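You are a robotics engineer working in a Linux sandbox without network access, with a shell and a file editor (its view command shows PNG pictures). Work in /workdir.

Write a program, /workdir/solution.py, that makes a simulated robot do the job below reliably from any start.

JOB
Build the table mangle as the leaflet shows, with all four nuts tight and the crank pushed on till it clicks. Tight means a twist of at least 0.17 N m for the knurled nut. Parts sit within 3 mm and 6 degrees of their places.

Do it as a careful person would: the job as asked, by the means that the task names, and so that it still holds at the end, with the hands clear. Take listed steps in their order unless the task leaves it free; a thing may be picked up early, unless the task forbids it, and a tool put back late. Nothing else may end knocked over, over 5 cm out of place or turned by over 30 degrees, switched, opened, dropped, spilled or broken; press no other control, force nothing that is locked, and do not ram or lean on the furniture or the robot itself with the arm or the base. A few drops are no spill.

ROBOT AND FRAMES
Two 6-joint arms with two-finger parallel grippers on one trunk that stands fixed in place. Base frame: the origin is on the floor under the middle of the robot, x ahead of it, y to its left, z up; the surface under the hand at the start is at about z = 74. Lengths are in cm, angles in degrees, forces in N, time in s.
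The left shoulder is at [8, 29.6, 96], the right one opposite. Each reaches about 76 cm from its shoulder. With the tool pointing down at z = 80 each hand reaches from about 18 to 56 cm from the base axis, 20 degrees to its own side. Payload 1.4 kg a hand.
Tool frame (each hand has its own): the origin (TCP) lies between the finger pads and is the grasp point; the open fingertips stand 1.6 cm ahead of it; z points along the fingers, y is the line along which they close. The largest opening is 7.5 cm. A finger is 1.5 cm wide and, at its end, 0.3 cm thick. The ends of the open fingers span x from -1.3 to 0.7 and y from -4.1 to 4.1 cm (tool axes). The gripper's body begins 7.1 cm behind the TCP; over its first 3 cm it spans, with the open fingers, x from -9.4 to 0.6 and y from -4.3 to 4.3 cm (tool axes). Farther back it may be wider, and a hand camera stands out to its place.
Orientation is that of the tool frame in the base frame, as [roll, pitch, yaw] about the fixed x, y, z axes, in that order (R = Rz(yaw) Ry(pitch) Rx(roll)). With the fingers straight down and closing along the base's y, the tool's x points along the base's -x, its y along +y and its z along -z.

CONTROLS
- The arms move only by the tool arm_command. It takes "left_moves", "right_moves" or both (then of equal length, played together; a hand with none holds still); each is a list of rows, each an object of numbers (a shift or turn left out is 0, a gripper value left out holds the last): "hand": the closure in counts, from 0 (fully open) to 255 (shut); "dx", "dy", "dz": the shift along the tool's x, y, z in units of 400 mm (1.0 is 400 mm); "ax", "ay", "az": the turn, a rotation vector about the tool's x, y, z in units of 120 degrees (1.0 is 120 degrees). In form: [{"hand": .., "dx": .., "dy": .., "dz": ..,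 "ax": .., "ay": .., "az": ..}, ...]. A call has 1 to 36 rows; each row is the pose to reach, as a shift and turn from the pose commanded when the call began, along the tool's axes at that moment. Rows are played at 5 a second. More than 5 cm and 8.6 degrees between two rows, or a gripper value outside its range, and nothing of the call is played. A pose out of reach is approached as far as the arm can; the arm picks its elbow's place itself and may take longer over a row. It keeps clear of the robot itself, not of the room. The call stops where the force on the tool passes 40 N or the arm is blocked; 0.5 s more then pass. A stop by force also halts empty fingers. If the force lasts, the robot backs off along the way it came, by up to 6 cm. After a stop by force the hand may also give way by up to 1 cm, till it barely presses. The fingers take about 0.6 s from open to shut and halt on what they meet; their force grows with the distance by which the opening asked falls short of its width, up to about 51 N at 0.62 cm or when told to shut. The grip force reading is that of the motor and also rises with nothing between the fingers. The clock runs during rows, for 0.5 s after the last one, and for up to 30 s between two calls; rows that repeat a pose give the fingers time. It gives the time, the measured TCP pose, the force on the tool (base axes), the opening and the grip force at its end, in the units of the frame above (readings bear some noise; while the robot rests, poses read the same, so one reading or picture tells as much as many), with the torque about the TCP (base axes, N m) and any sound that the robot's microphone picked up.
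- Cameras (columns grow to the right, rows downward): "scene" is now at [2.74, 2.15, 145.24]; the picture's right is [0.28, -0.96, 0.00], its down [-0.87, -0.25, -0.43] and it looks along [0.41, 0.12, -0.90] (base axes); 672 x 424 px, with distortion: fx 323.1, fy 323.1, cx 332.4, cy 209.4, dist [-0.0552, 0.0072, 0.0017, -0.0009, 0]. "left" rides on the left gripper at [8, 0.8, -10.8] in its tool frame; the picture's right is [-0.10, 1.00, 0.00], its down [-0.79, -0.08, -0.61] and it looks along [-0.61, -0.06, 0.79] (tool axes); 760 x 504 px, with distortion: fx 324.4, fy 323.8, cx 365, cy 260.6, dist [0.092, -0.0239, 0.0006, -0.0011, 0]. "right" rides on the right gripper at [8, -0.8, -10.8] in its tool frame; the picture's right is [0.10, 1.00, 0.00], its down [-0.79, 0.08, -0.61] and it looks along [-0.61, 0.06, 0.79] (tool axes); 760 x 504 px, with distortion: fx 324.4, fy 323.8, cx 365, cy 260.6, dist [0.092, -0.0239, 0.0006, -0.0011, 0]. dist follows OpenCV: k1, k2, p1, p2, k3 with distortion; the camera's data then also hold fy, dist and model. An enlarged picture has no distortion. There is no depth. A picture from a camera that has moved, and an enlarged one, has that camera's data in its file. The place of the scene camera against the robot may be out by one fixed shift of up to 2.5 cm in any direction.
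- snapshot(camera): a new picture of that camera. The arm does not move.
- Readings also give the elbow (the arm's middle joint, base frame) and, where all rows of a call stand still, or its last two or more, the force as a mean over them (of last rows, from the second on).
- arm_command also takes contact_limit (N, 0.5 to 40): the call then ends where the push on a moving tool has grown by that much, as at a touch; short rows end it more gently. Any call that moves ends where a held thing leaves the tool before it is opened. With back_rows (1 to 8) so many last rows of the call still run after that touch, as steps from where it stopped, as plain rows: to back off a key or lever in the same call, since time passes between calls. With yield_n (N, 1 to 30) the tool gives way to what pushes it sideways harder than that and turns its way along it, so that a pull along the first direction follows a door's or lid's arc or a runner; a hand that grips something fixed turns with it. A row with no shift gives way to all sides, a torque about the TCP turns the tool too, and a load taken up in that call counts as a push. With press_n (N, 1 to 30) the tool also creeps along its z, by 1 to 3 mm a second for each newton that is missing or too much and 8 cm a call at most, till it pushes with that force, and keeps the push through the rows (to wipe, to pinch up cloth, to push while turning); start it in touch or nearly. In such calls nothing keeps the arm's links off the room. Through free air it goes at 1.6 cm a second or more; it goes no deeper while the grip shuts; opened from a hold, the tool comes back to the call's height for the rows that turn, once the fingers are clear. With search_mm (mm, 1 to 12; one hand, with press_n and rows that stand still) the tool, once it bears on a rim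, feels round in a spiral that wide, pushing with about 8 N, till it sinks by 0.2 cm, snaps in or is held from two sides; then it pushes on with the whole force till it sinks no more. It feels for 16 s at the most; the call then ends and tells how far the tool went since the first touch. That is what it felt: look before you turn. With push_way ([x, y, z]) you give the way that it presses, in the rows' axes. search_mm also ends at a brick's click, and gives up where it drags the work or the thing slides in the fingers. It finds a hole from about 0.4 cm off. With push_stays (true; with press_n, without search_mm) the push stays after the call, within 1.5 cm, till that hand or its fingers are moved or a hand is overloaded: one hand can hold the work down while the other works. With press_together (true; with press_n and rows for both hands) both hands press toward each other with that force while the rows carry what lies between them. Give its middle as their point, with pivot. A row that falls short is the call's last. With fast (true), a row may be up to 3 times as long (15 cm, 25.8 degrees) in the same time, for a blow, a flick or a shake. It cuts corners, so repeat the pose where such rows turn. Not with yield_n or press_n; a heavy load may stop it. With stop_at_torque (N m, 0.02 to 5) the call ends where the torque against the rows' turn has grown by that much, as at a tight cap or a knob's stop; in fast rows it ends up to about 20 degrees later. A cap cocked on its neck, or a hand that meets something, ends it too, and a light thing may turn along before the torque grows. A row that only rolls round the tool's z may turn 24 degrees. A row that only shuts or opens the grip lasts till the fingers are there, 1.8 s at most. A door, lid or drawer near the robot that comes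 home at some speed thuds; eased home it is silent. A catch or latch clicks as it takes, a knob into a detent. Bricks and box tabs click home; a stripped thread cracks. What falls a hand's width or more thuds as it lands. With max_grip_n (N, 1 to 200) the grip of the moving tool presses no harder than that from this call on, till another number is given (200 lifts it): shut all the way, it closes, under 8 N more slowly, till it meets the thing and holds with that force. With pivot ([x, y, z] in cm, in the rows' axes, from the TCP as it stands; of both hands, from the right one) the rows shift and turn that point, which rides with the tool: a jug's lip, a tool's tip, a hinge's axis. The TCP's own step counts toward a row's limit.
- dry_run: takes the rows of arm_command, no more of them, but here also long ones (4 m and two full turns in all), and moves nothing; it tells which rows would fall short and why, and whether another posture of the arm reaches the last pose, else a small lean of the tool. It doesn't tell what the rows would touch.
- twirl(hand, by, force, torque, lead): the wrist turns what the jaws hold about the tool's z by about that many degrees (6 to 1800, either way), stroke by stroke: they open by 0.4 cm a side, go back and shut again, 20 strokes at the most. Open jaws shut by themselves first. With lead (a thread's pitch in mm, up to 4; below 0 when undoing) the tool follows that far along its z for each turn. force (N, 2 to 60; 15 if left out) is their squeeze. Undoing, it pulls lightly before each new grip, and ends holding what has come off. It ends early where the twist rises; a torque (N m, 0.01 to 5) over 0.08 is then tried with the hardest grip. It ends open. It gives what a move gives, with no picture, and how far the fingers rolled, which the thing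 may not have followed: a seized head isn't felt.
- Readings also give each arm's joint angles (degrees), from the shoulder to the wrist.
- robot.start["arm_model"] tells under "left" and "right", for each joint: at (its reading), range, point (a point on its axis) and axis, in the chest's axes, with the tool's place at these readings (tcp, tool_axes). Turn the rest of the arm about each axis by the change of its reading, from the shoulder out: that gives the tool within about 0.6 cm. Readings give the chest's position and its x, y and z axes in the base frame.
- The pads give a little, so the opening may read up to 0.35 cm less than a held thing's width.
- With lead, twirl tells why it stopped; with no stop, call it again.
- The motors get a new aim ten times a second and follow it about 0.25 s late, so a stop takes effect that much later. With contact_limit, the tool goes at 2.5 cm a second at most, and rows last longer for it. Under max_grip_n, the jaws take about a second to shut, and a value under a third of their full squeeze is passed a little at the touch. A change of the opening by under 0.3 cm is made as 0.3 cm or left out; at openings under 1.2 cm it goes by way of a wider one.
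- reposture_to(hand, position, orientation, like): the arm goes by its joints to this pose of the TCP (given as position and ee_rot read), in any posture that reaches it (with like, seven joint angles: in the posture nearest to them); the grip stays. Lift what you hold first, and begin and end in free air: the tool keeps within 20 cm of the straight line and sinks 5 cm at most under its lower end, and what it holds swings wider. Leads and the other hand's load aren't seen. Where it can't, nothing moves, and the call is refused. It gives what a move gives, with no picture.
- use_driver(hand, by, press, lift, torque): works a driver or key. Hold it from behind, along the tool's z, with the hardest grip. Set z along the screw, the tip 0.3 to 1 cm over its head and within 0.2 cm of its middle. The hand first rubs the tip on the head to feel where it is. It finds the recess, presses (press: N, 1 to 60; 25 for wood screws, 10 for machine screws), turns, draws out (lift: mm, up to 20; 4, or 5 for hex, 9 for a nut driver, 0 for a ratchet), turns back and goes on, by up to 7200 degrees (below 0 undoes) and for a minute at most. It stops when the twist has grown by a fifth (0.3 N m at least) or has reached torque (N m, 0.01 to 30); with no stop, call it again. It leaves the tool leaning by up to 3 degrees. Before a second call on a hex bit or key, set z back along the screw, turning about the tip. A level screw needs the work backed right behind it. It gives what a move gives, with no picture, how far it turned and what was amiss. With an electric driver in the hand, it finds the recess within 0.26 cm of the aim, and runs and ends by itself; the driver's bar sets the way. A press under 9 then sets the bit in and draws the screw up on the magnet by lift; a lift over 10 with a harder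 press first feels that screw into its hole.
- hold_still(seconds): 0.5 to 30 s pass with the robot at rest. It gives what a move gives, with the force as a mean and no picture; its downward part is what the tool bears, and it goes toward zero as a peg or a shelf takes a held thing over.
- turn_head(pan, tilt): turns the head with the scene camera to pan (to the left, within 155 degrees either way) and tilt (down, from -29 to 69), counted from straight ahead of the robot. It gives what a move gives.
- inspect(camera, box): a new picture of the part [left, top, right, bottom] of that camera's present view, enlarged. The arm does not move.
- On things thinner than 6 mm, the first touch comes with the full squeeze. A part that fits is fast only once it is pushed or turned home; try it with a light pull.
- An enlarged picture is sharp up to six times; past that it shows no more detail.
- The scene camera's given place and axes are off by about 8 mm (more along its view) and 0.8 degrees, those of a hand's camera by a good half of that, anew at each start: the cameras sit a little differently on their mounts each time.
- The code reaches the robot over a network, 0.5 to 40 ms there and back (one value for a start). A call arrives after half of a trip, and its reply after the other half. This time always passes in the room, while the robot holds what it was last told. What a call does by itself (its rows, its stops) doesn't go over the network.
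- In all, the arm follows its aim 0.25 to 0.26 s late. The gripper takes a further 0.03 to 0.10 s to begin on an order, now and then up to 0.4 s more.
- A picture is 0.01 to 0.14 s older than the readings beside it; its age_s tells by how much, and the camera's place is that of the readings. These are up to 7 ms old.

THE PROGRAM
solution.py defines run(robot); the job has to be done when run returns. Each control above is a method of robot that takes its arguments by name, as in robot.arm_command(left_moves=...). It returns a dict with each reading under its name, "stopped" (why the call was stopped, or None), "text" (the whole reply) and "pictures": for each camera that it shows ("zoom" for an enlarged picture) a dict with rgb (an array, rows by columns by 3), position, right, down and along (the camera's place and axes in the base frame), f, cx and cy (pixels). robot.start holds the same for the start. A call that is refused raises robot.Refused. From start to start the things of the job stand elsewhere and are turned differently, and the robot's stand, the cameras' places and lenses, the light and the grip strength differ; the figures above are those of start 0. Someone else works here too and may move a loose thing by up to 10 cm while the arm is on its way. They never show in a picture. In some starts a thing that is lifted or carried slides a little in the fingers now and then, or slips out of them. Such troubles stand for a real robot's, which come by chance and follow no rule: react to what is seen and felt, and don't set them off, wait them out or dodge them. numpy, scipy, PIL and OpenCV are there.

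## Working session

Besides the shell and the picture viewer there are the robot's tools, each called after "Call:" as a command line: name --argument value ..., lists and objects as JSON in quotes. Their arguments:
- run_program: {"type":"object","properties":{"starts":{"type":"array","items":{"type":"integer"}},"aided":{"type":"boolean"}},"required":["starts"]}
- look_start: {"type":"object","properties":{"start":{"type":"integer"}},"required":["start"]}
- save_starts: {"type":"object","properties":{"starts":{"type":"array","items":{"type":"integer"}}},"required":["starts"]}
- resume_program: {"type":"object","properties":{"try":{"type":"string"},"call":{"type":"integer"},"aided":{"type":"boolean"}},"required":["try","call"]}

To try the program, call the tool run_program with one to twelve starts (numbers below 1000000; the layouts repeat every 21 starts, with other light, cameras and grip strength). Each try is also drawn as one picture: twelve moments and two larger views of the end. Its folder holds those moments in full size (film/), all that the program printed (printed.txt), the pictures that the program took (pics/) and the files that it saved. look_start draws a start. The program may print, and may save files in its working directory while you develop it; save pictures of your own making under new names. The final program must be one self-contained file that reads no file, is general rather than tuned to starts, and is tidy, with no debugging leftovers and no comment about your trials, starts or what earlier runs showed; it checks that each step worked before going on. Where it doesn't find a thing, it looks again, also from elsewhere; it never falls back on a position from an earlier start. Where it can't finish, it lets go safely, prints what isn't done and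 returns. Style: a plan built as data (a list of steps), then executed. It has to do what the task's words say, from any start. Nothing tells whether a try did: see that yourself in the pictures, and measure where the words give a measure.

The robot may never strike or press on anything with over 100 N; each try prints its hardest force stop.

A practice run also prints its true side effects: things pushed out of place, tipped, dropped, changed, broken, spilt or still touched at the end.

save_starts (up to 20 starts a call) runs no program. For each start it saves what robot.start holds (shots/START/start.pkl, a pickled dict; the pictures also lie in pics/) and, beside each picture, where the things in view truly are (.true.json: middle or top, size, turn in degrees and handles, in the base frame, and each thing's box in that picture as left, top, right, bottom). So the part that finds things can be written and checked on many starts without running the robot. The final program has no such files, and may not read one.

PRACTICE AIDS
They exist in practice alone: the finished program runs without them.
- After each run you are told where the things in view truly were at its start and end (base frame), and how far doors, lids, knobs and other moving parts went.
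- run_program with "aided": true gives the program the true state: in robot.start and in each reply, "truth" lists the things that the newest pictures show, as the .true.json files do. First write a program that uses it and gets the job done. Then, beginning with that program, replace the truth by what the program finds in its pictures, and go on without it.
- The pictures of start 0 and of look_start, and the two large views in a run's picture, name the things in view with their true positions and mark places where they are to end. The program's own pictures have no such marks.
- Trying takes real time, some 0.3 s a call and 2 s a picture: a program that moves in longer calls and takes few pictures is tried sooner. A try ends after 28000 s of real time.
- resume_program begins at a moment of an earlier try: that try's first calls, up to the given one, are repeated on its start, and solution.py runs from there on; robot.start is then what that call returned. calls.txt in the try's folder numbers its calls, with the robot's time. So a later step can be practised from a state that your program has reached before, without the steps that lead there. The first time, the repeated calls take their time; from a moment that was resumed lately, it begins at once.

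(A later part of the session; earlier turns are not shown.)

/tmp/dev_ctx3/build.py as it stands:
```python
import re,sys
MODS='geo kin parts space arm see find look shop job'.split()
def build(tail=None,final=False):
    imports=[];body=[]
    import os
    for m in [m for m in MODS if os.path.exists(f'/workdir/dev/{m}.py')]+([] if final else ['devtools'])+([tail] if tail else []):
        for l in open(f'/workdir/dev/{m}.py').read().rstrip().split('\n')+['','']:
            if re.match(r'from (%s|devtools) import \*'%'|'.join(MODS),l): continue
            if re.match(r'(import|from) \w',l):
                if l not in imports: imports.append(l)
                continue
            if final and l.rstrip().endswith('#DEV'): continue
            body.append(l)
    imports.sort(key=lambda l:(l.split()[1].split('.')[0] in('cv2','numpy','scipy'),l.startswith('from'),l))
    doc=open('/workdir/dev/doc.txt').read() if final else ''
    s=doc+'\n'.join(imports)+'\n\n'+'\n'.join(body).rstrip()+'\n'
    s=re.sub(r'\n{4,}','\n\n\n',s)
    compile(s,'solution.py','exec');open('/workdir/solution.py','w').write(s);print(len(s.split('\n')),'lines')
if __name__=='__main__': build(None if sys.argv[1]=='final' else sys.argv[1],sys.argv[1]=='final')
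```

```bash
cd /workdir/dev; wc -l *.py | tail -50; cat build.py; cat geo.py
```

```text
    21 m1.py
    13 m2.py
    38 maps.py
    10 mont.py
   373 move.py
    46 p1.py
   184 parts.py
     3 parts0.py
    11 q1.py
    10 q10.py
    24 q11.py
    10 q12.py
    32 q13.py
    24 q14.py
    13 q2.py
     8 q3.py
    28 q4.py
    14 q5.py
    33 q6.py
     6 q7.py
    26 q8.py
     9 q9.py
    20 s1.py
     9 s2.py
    22 s3.py
    17 s4.py
    24 s5.py
    10 s6.py
   281 see.py
   307 shop.py
   109 space.py
    15 t1.py
     6 t2.py
    21 t3.py
    17 t4.py
    12 t5.py
     8 t6.py
    12 v1.py
    48 v10.py
    26 v11.py
     7 v12.py
    10 v2.py
    15 v3.py
    22 v4.py
    21 v5.py
    19 v6.py
    22 v7.py
    11 v8.py
     5 v9.py
  4710 total
import re,sys
MODS='geo kin parts space arm see find look shop move job'.split()
def build(tail=None,final=False):
    imports=[];body=[]
    import os
    for m in [m for m in MODS if os.path.exists(f'/workdir/dev/{m}.py')]+([] if final else ['devtools'])+([tail] if tail else []):
        for l in open(f'/workdir/dev/{m}.py').read().rstrip().split('\n')+['','']:
            if re.match(r'from (%s|devtools) import \*'%'|'.join(MODS),l): continue
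            if re.match(r'(import|from) \w',l):
                if l not in imports: imports.append(l)
                continue
            if final and l.rstrip().endswith('#DEV'): continue
            body.append(l)
    imports.sort(key=lambda l:(l.split()[1].split('.')[0] in('cv2','numpy','scipy'),l.startswith('from'),l))
    doc=open('/workdir/dev/doc.txt').read() if final else ''
    s=doc+'\n'.join(imports)+'\n\n'+'\n'.join(body).rstrip()+'\n'
    s=re.sub(r'\n{4,}','\n\n\n',s)
    compile(s,'solution.py','exec');open('/workdir/solution.py','w').write(s);print(len(s.split('\n')),'lines')
if __name__=='__main__': build(None if sys.argv[1]=='final' else sys.argv[1],sys.argv[1]=='final')
import copy
import math
import cv2
import numpy as np
from scipy.linalg import block_diag
from scipy.spatial.transform import Rotation

# ---------------------------------------------------------------- poses

def unit(v):
    v = np.asarray(v, float)
    return v / np.maximum(np.linalg.norm(v, axis=-1, keepdims=True), 1e-12)


def rot(v):
    return cv2.Rodrigues(np.array(v, float))[0]


def rvec(R):
    return Rotation.from_matrix(R[..., :3, :3]).as_rotvec()


def pose(R=None, p=(0, 0, 0)):
    T = np.eye(4)
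    if R is not None:
        T[:3, :3] = R[:3, :3]
    T[:3, 3] = p
    return T


def shift(x=0., y=0., z=0.):
    return pose(None, (x, y, z))


def turn_x(deg):
    return pose(rot([math.radians(deg), 0, 0]))


def turn_y(deg):
    return pose(rot([0, math.radians(deg), 0]))


def turn_z(deg):
    return pose(rot([0, 0, math.radians(deg)]))


def inv(T):
    out = np.array(T, float)
    out[..., :3, :3] = np.swapaxes(T[..., :3, :3], -1, -2)
    out[..., :3, 3:] = -out[..., :3, :3] @ T[..., :3, 3:]
    return out


def apply(T, X):
    """Points carried by a pose, or by each of a stack of poses."""
    X = np.asarray(X, float)
    return X @ np.swapaxes(T[..., :3, :3], -1, -2) + (T[..., None, :3, 3] if X.ndim > 1 else T[..., :3, 3])


def twist(v):
    """Pose from a shift (cm) and a rotation vector (rad)."""
    return pose(rot(v[3:6]), v[:3])


def untwist(T):
    return np.concatenate([T[..., :3, 3], rvec(T)], -1)


def adjoint(T):
    """Carries a small twist from the frame T into the frame that T is given in."""
    R = T[:3, :3]
    return np.block([[R, np.cross(T[:3, 3], R.T).T], [np.zeros((3, 3)), R]])


def stiffness(shifts, turns, frame=None):
    """Information of a pose known to within these spreads (cm, degrees) along the axes of a frame set in it."""
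    W = np.diag(np.r_[np.broadcast_to(shifts, 3), np.radians(np.broadcast_to(turns, 3))] ** -2.)
    A = np.eye(6) if frame is None else adjoint(inv(frame))
    return A.T @ W @ A


def between(A, B, step, degrees=360.):
    """Evenly spaced poses from A (left out) to B."""
    distance, angle = gap(A, B)
    n = max(1, math.ceil(max(distance / step, angle / degrees)))
    turn, way = rvec(inv(A) @ B), B[:3, 3] - A[:3, 3]
    return np.array([pose(A[:3, :3] @ rot(turn * k / n), A[:3, 3] + way * k / n) for k in range(1, n + 1)])


def gap(A, B):
    """Distance (cm) and angle (degrees) between two poses."""
    cosine = (np.sum(A[:3, :3] * B[:3, :3]) - 1) / 2
    return float(np.linalg.norm(A[:3, 3] - B[:3, 3])), math.degrees(math.acos(min(1., max(-1., cosine))))


def heading(v):
    return math.degrees(math.atan2(v[1], v[0]))


def wrap(deg):
    return (deg + 180) % 360 - 180


# ---------------------------------------------------------------- shapes

class Solid:
    """Convex body spanned between two polygons with the same number of corners."""

    def __init__(self, a, b, tag='', drawn=True):
        a, b = np.asarray(a, float), np.asarray(b, float)
        n = len(a)
        self.tag, self.drawn, self.corners = tag, drawn, np.vstack([a, b])
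        a1, b1 = np.roll(a, -1, 0), np.roll(b, -1, 0)
        normals = unit(np.vstack([np.cross(b1 - a, b - a1), np.cross(a, a1).sum(0), np.cross(b, b1).sum(0)]))
        points = np.vstack([(a + a1 + b + b1) / 4, a.mean(0), b.mean(0)])
        normals *= np.sign(((points - self.corners.mean(0)) * normals).sum(1))[:, None]
        self.planes = np.c_[normals, -(self.corners @ normals.T).max(0)]
        k = np.arange(n)
        self.edges = np.vstack([np.c_[k, (k + 1) % n, k, k * 0 + n],
                                np.c_[k + n, (k + 1) % n + n, k, k * 0 + n + 1],
                                np.c_[k, k + n, k, (k - 1) % n]])

    def moved(self, T):
        a, b = np.split(apply(T, self.corners), 2)
        return Solid(a, b, self.tag, self.drawn)


def section(outline, axis, at):
    return np.insert(np.asarray(outline, float), axis, at, axis=1)


def prism(outline, axis, lo, hi, tag='', drawn=True):
    return Solid(section(outline, axis, lo), section(outline, axis, hi), tag, drawn)


def rectangle(u0, u1, v0, v1):
    return np.array([(u0, v0), (u1, v0), (u1, v1), (u0, v1)], float)


def box(x0, x1, y0, y1, z0, z1, tag='', drawn=True):
    return prism(rectangle(x0, x1, y0, y1), 2, z0, z1, tag, drawn)


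def circle(r, centre=(0, 0), n=32):
    a = np.arange(n) * 2 * np.pi / n
    return np.c_[np.cos(a), np.sin(a)] * r + centre


def rounded(hu, hv, r):
    a = np.radians([q * 90 + k * 15 for q in range(4) for k in range(7)])
    signs = np.repeat([(1, 1), (-1, 1), (-1, -1), (1, -1)], 7, axis=0)
    return signs * (hu - r, hv - r) + np.c_[np.cos(a), np.sin(a)] * r


def cone(axis, centre, r0, r1, lo, hi, tag='', n=32):
    return Solid(section(circle(r0, centre, n), axis, lo), section(circle(r1, centre, n), axis, hi), tag)


def tube(a, b, r):
    across = np.linalg.svd([b - a])[2][1:]
    return Solid(a + circle(r, n=8) @ across, b + circle(r, n=8) @ across, drawn=False)


def rod(axis, centre, r, lo, hi, tag='', bevel=(0, 0), n=32):
    """Cylinder along an axis as a list of solids, with chamfers at its ends."""
    s = np.sign(hi - lo)
    a, b = lo + s * bevel[0], hi - s * bevel[1]
    out = [cone(axis, centre, r, r, a, b, tag, n)]
    if bevel[0]:
        out.append(cone(axis, centre, r - bevel[0], r, lo, a, tag, n))
    if bevel[1]:
        out.append(cone(axis, centre, r, r - bevel[1], b, hi, tag, n))
    return out


def ring(outline, axis, at):
    points = section(outline, axis, at)
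    return np.vstack([points, points[:1]])


class Shape:
    """Union of solids with sample points on its edges; wires are extra lines such as the rims of holes.

    doubt tells how far the edges that show in a picture may lie from these."""

    def __init__(self, solids, wires=(), spacing=0.25, layout=None, doubt=0.08):
        self.solids, self.doubt = solids, doubt
        self.planes = np.vstack([s.planes for s in solids])
        self.first = np.cumsum([0] + [len(s.planes) for s in solids[:-1]])
        self.corners = np.vstack([s.corners for s in solids])
        self.centres = np.array([s.corners.mean(0) for s in solids])
        self.radii = np.array([np.linalg.norm(s.corners - c, axis=1).max() for s, c in zip(solids, self.centres)])
        self.lo, self.hi = self.corners.min(0), self.corners.max(0)
        self.centre = (self.lo + self.hi) / 2
        self.radius = np.linalg.norm(self.corners - self.centre, axis=1).max()
        segments = [np.hstack([s.corners[s.edges[:, 0]], s.corners[s.edges[:, 1]],
                               s.planes[s.edges[:, 2], :3], s.planes[s.edges[:, 3], :3]]) for s in solids if s.drawn]
        segments += [np.hstack([w[:-1], w[1:], np.zeros((len(w) - 1, 6))]) for w in wires]
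        tags = [s.tag for s in solids if s.drawn] + ['wire'] * len(wires)
        tags = np.repeat(tags, [len(s) for s in segments])
        segments = np.vstack(segments) if segments else np.zeros((0, 12))
        a, b, n1, n2 = np.split(segments, 4, axis=1)
        if layout is None:
            length = np.linalg.norm(b - a, axis=1)
            marks = np.arange(spacing / 2, length.sum(), spacing)
            index = np.searchsorted(np.cumsum(length), marks)
            long = np.nonzero(length > 1.5 * spacing)[0]
            counts = np.round(length[long] / spacing).astype(int)
            short = length[index] <= 1.5 * spacing
            along = np.r_[1 - (np.cumsum(length)[index] - marks)[short] / length[index[short]],
                          np.concatenate([(np.arange(c) + 0.5) / c for c in counts] + [[]])]
            index = np.r_[index[short], np.repeat(long, counts)]
            keep = self._exposed(a[index] + along[:, None] * (b - a)[index], unit(b - a)[index], n1[index], n2[index])
            layout = index[keep], along[keep]
        self.layout = index, along = layout
        self.points = a[index] + along[:, None] * (b - a)[index]
        self.tangents, self.n1, self.n2, self.tags = unit(b - a)[index], n1[index], n2[index], tags[index]
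        self.wire = ~self.n1.any(1)
        self.smooth = (self.n1 * self.n2).sum(1) > 0.93

    def _exposed(self, points, tangents, n1, n2):
        """Edge samples that are neither buried nor on a flat seam between two solids."""
        keep = np.ones(len(points), bool)
        smooth = (n1 * n2).sum(1) > 0.93
        keep[smooth] = self.distance(points[smooth] + 0.004 * n1[smooth]) > 0
        sharp = np.nonzero(n1.any(1) & ~smooth)[0]
        u, v = n1[sharp], np.cross(tangents[sharp], n1[sharp])
        filled = sum(self.distance(points[sharp] + 0.02 * (math.cos(a) * u + math.sin(a) * v)) < 0
                     for a in (np.arange(24) + 0.5) * np.pi / 12)
        keep[sharp] = (np.abs(filled - 12) > 1) & (filled < 23)
        return keep

    def distance(self, X):
        """Lower bound of the distance from points to the shape, negative inside."""
        if not len(X):
            return np.zeros(0)
        return np.maximum.reduceat(X @ self.planes[:, :3].T + self.planes[:, 3], self.first, axis=1).min(1)

    def blocks(self, X, eye, grow=-0.015):
        """Which of the points are hidden from the eye by this shape."""
        hidden = np.zeros(len(X), bool)
        ray = eye - X
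        reach = (ray * ray).sum(1)
        for solid, centre, radius in zip(self.solids, self.centres, self.radii):
            t = np.clip(((centre - X) * ray).sum(1) / reach, 0, 1)
            near = np.nonzero((np.linalg.norm(X + t[:, None] * ray - centre, axis=1) < radius + abs(grow)) & ~hidden)[0]
            if len(near):
                d = X[near] @ solid.planes[:, :3].T + solid.planes[:, 3] - grow
                rate = ray[near] @ solid.planes[:, :3].T
                rate[rate == 0] = 1e-12
                t = -d / rate
                hidden[near] = np.where(rate < 0, t, 0).max(1).clip(0) < np.where(rate > 0, t, 1).min(1).clip(None, 1)
        return hidden

    def outline(self, eye):
        """Indices of the edge samples in sight of the eye, and which of them lie on a silhouette."""
        view = eye - self.points
        f1, f2 = (view * self.n1).sum(1) > 0, (view * self.n2).sum(1) > 0
        index = np.nonzero(self.wire | (f1 != f2) | (f1 & f2 & ~self.smooth))[0]
        index = index[~self.blocks(self.points[index], eye)]
        return index, (f1 != f2)[index]


# ---------------------------------------------------------------- pictures

class View:
    """A picture without lens distortion and the pose of its camera."""

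    def __init__(self, picture, T=None):
        self.rgb = np.ascontiguousarray(picture['rgb'])
        self.f, self.c = float(picture['f']), np.array([picture['cx'], picture['cy']], float)
        self.size = np.array(self.rgb.shape[1::-1])
        self.valid = np.ones(self.rgb.shape[:2], np.uint8)
        if picture.get('dist') is not None:
            K = np.array([[self.f, 0, self.c[0]], [0, picture.get('fy', self.f), self.c[1]], [0, 0, 1]])
            straight = np.array([[self.f, 0, self.c[0]], [0, self.f, self.c[1]], [0, 0, 1]])
            maps = cv2.initUndistortRectifyMap(K, np.array(picture['dist'], float), None, straight,
                                               tuple(map(int, self.size)), cv2.CV_32FC1)
            self.rgb = cv2.remap(self.rgb, *maps, cv2.INTER_LINEAR, borderMode=cv2.BORDER_REPLICATE)
            self.valid = cv2.remap(self.valid, *maps, cv2.INTER_NEAREST)
        axes = np.array([picture['right'], picture['down'], picture['along']], float).T
        self.T = pose(Rotation.from_matrix(axes).as_matrix(), picture['position']) if T is None else T
        self.glare = cv2.blur(self.rgb, (5, 5))[..., :2].min(2) > 248
        self.cover, self.tool, self._smoothed = [], None, {}

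    def shrunk(self, factor):
        """The same view with fewer pixels."""
        if factor > 0.9:
            return self
        size = tuple(int(n) for n in self.size * factor)
        ratio, out = np.array(size) / self.size, copy.copy(self)
        out.rgb, out.valid, glare = (cv2.resize(a, size, interpolation=cv2.INTER_AREA)
                                     for a in (self.rgb, self.valid, self.glare.astype(np.uint8)))
        out.f, out.c, out.size = self.f * ratio.mean(), (self.c + 0.5) * ratio - 0.5, np.array(size)
        out.glare, out._smoothed = glare > 0, {}
        return out

    def pixels(self, Y):
        """Pixels of points given in the camera's frame."""
        return Y[..., :2] / np.maximum(Y[..., 2:], 0.3) * self.f + self.c

    def project(self, X):
        return self.pixels(apply(inv(self.T), X))

    def inside(self, uv, border=2):
        ok = ((uv >= border) & (uv < self.size - 1 - border)).all(-1)
        ij = np.clip(uv, 0, self.size - 1).astype(int)
        return ok & (self.valid[ij[..., 1], ij[..., 0]] > 0)

    def on_plane(self, uv, z):
        """Where the rays of pixels meet the level plane at height z."""
        uv = np.asarray(uv, float)
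        ray = np.concatenate([(uv - self.c) / self.f, np.ones(uv.shape[:-1] + (1,))], -1) @ self.T[:3, :3].T
        return self.T[:3, 3] + ray * ((z - self.T[2, 3]) / np.minimum(ray[..., 2:], -1e-3))

    def tones(self, blur):
        """Log brightness and two log colour ratios, smoothed."""
        if blur not in self._smoothed:
            log = np.log(cv2.GaussianBlur(self.rgb.astype(np.float32), (0, 0), blur) + 14)
            mix = np.array([[0.35, 0.45, 0.2], [1.1, -1.1, 0], [0.45, 0.45, -0.9]], np.float32)
            self._smoothed[blur] = log @ mix.T
        return self._smoothed[blur]

    def mask(self, shape, T):
        """Silhouette of a shape at the pose T."""
        out = np.zeros(self.rgb.shape[:2], np.uint8)
        M = inv(self.T) @ T
        for solid in shape.solids:
            Y = apply(M, solid.corners)
            if Y[:, 2].max() > 0.5:
                cv2.fillConvexPoly(out, cv2.convexHull(np.round(self.pixels(Y) * 8).astype(np.int32)), 1, shift=3)
        return out


def sample(image, uv):
    uv = uv.astype(np.float32)
    return cv2.remap(image, uv[..., 0], uv[..., 1], cv2.INTER_LINEAR, borderMode=cv2.BORDER_REPLICATE)


def in_sight(view, shape, T, cover=(), most=500):
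    """The edge samples of a shape that show in a view, and which of them lie on a silhouette."""
    M = inv(view.T) @ T
    index, contour = shape.outline(inv(M)[:3, 3])
    Y = apply(M, shape.points[index])
    uv = view.pixels(Y)
    step = view.pixels(Y + 0.05 * shape.tangents[index] @ M[:3, :3].T) - uv
    k = np.nonzero((Y[:, 2] > 2) & view.inside(uv) & (np.linalg.norm(step, axis=1) * Y[:, 2] > 0.01 * view.f))[0]
    k = k[::1 + len(k) // (4 * most)]
    for other, U, grow in list(cover) + [c for c in view.cover if c[0] is not shape]:
        k = k[~other.blocks(apply(inv(U) @ T, shape.points[index[k]]), apply(inv(U), view.T[:3, 3]), grow)]
    if len(k) > most:
        k = k[np.linspace(0, len(k) - 1, most).astype(int)]
    return index[k], contour[k]


class Trace:
    """The edges of a shape that are in sight in one view, each with the image edges found across it."""

    def __init__(self, view, shape, T, reach, shown=None):
        M = inv(view.T) @ T
        index, self.contour = shown or in_sight(view, shape, T)
        self.view, self.reach, self.doubt, self.points, self.n = view, reach, shape.doubt, shape.points[index], len(index)
        Y = apply(M, self.points)
        self.uv = view.pixels(Y)
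        if not self.n:
            return
        along = unit(view.pixels(Y + 0.05 * shape.tangents[index] @ M[:3, :3].T) - self.uv)
        self.normal = along[:, ::-1] * (1, -1)
        self.scale = view.f / np.median(Y[:, 2])
        pitch = max(1., reach * self.scale / 24)
        half = max(3, int(reach * self.scale / pitch) + 2)
        offsets = np.arange(-half, half + 1) * pitch
        grid = self.uv[:, None] + offsets[None, :, None] * self.normal[:, None]
        image = view.tones(0.9 if pitch < 1.6 else 1.8 if pitch < 3.2 else 3.5)
        profile = sum(sample(image, grid + s * 2.2 * pitch * along[:, None]) for s in (-1, 0, 1)) / 3
        slope = np.linalg.norm(profile[:, 2:] - profile[:, :-2], axis=2)
        a, b, c = slope[:, :-2], slope[:, 1:-1], slope[:, 2:]
        peak = np.where((b > a) & (b >= c), b, 0)
        best = np.argsort(-peak, axis=1)[:, :5]
        fraction = 0.5 * (a - c) / np.minimum(a - 2 * b + c, -1e-6)
        self.found = offsets[2:-2][best] + pitch * np.take_along_axis(fraction, best, 1).clip(-0.5, 0.5)
        strength = np.take_along_axis(peak, best, 1)
        self.strength = strength ** 2 / (strength ** 2 + 0.12 ** 2)

    def offsets(self, M):
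        """How far each sample lies across its edge when the shape is at M in the camera's frame."""
        Y = apply(M, self.points)
        return ((self.view.pixels(Y) - self.uv) * self.normal).sum(1), Y

    def match(self, offsets, sigma):
        """Soft assignment: residual (pixels) and weight of each sample."""
        residual = self.found - offsets[:, None]
        w = self.strength * np.exp(-0.5 * (residual / sigma) ** 2)
        total = w.sum(1)
        return (w * residual).sum(1) / (total + 1e-9), total / (total + 0.12)

    def jacobian(self, M, Y):
        """Change of the offsets with a small motion of the shape in its own frame."""
        g = np.c_[self.normal, -(self.normal * Y[:, :2]).sum(1) / Y[:, 2]] * (self.view.f / Y[:, 2:]) @ M[:3, :3]
        return np.c_[g, np.cross(self.points, g)]

    def equations(self, T, width):
        """Normal equations for a small motion of the shape in its own frame, from the edges within a share of the reach."""
        M, sigma = inv(self.view.T) @ T, max(1., width * self.reach * self.scale)
        offsets, Y = self.offsets(M)
        residual, weight = self.match(offsets, sigma)
        weight, J = weight * min(1., 40 / self.n) / (sigma ** 2 + (self.doubt * self.scale) ** 2), self.jacobian(M, Y)
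        return J.T @ (J * weight[:, None]), J.T @ (weight * residual)

    def support(self, T, tolerance):
        """For each sample, how well an image edge bears it out (0 to 1)."""
        residual = self.found - self.offsets(inv(self.view.T) @ T)[0][:, None]
        return (self.strength * np.exp(-0.5 * (residual / max(1., tolerance * self.scale)) ** 2)).max(1)


WIDTHS = (0.6, 0.45, 0.35, 0.25, 0.2)


def fit_pose(views, shape, T, reaches, prior, cover=(), most=500):
    """Slides the shape's edges onto the image edges. prior is (pose, 6x6 information in the shape's frame)."""
    anchor, hold = prior
    for count, reach in enumerate(reaches):
        if count % 2 == 0:
            shown = [in_sight(view, shape, T, cover, most) for view in views]
        traces = [Trace(view, shape, T, reach, s) for view, s in zip(views, shown) if len(s[0]) > 5]
        for width in WIDTHS:
            information, pull = hold, hold @ untwist(inv(T) @ anchor)
            for H, g in (trace.equations(T, width) for trace in traces):
                information, pull = information + H, pull + g
            T = T @ twist(np.linalg.solve(information, pull))
    return T, information


def edge_score(views, shape, T, tolerance, cover=(), most=500):
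    """Mean support of the shape's visible edges, silhouettes counting double."""
    total, count = 0., 1e-9
    for view in views:
        t = Trace(view, shape, T, 2.5 * tolerance, in_sight(view, shape, T, cover, most))
        if t.n:
            weights = 0.5 + 0.5 * t.contour
            total, count = total + weights @ t.support(T, tolerance), count + weights.sum()
    return total / count


class Bundle:
    """Bodies that are fitted to several views together. Each hangs on another one by a soft tie; body 0 stands still."""

    def __init__(self):
        self.ties, self.places, self.cameras, self.shapes, self.sights = [(0, np.eye(4), np.eye(6))], [np.eye(4)], [], [], []

    def add(self, base, anchor, hold, shape=None, cover=(), views=None):
        """Adds a body that is expected at some pose in its base. Returns its number."""
        self.ties.append((base, anchor, hold))
        self.places.append(anchor)
        if shape:
            self.shapes.append((len(self.places) - 1, shape, cover, views))
        return len(self.places) - 1

    def carry(self, view, body):
        """Lets the camera of a view ride on a body."""
        self.cameras.append((view, body, inv(self.pose(body)) @ view.T))

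    def pose(self, k):
        return self.pose(self.ties[k][0]) @ self.places[k] if k else np.eye(4)

    def motion(self, k):
        """How a body moves, in its own frame, with small changes of all the places."""
        own = np.eye(6, 6 * len(self.places), 6 * k)
        return own + adjoint(inv(self.places[k])) @ self.motion(self.ties[k][0]) if k else 0 * own

    def arrange(self, places):
        self.places = list(places)
        for view, body, mount in self.cameras:
            view.T = self.pose(body) @ mount

    def strains(self):
        """For each tie, the way back to its anchor and its pull."""
        ways = [untwist(inv(place) @ anchor) for place, (_, anchor, _) in zip(self.places, self.ties)]
        return np.concatenate(ways), np.concatenate([hold @ way for way, (_, _, hold) in zip(ways, self.ties)])

    def watch(self, most):
        """Works out which edges are in sight."""
        self.sights = [(body, shape, view, carrier, in_sight(view, shape, self.pose(body), cover, most))
                       for body, shape, cover, views in self.shapes for view, carrier, _ in self.cameras if views is None or view in views]

    def traces(self, reach, sights=None):
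        return [(body, carrier, Trace(view, shape, self.pose(body), reach, shown))
                for body, shape, view, carrier, shown in (self.sights if sights is None else sights) if len(shown[0]) > 5]

    def fit(self, reaches):
        for reach in reaches:
            traces = self.traces(reach)
            for width in WIDTHS:
                information, pull = block_diag(*(hold for _, _, hold in self.ties)), self.strains()[1]
                for body, carrier, trace in traces:
                    T = self.pose(body)
                    H, g = trace.equations(T, width)
                    J = self.motion(body) - adjoint(inv(T) @ self.pose(carrier)) @ self.motion(carrier)
                    information, pull = information + J.T @ H @ J, pull + J.T @ g
                steps = np.linalg.solve(information, pull).reshape(-1, 6)
                self.arrange(place @ twist(step) for place, step in zip(self.places, steps))

    def share(self, tolerance, sights):
        """The mean support of the edges in some of the sights."""
        support = [t.support(self.pose(body), tolerance) for body, _, t in self.traces(2.5 * tolerance, sights)]
        return np.concatenate(support).mean() if support else 0.

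    def merit(self, tolerance):
        """The support of all edges in sight, less the strain of the ties."""
        support = sum(t.support(self.pose(body), tolerance).sum() * min(1., 40 / t.n) for body, _, t in self.traces(2.5 * tolerance))
        return support - np.dot(*self.strains()) / 2
```

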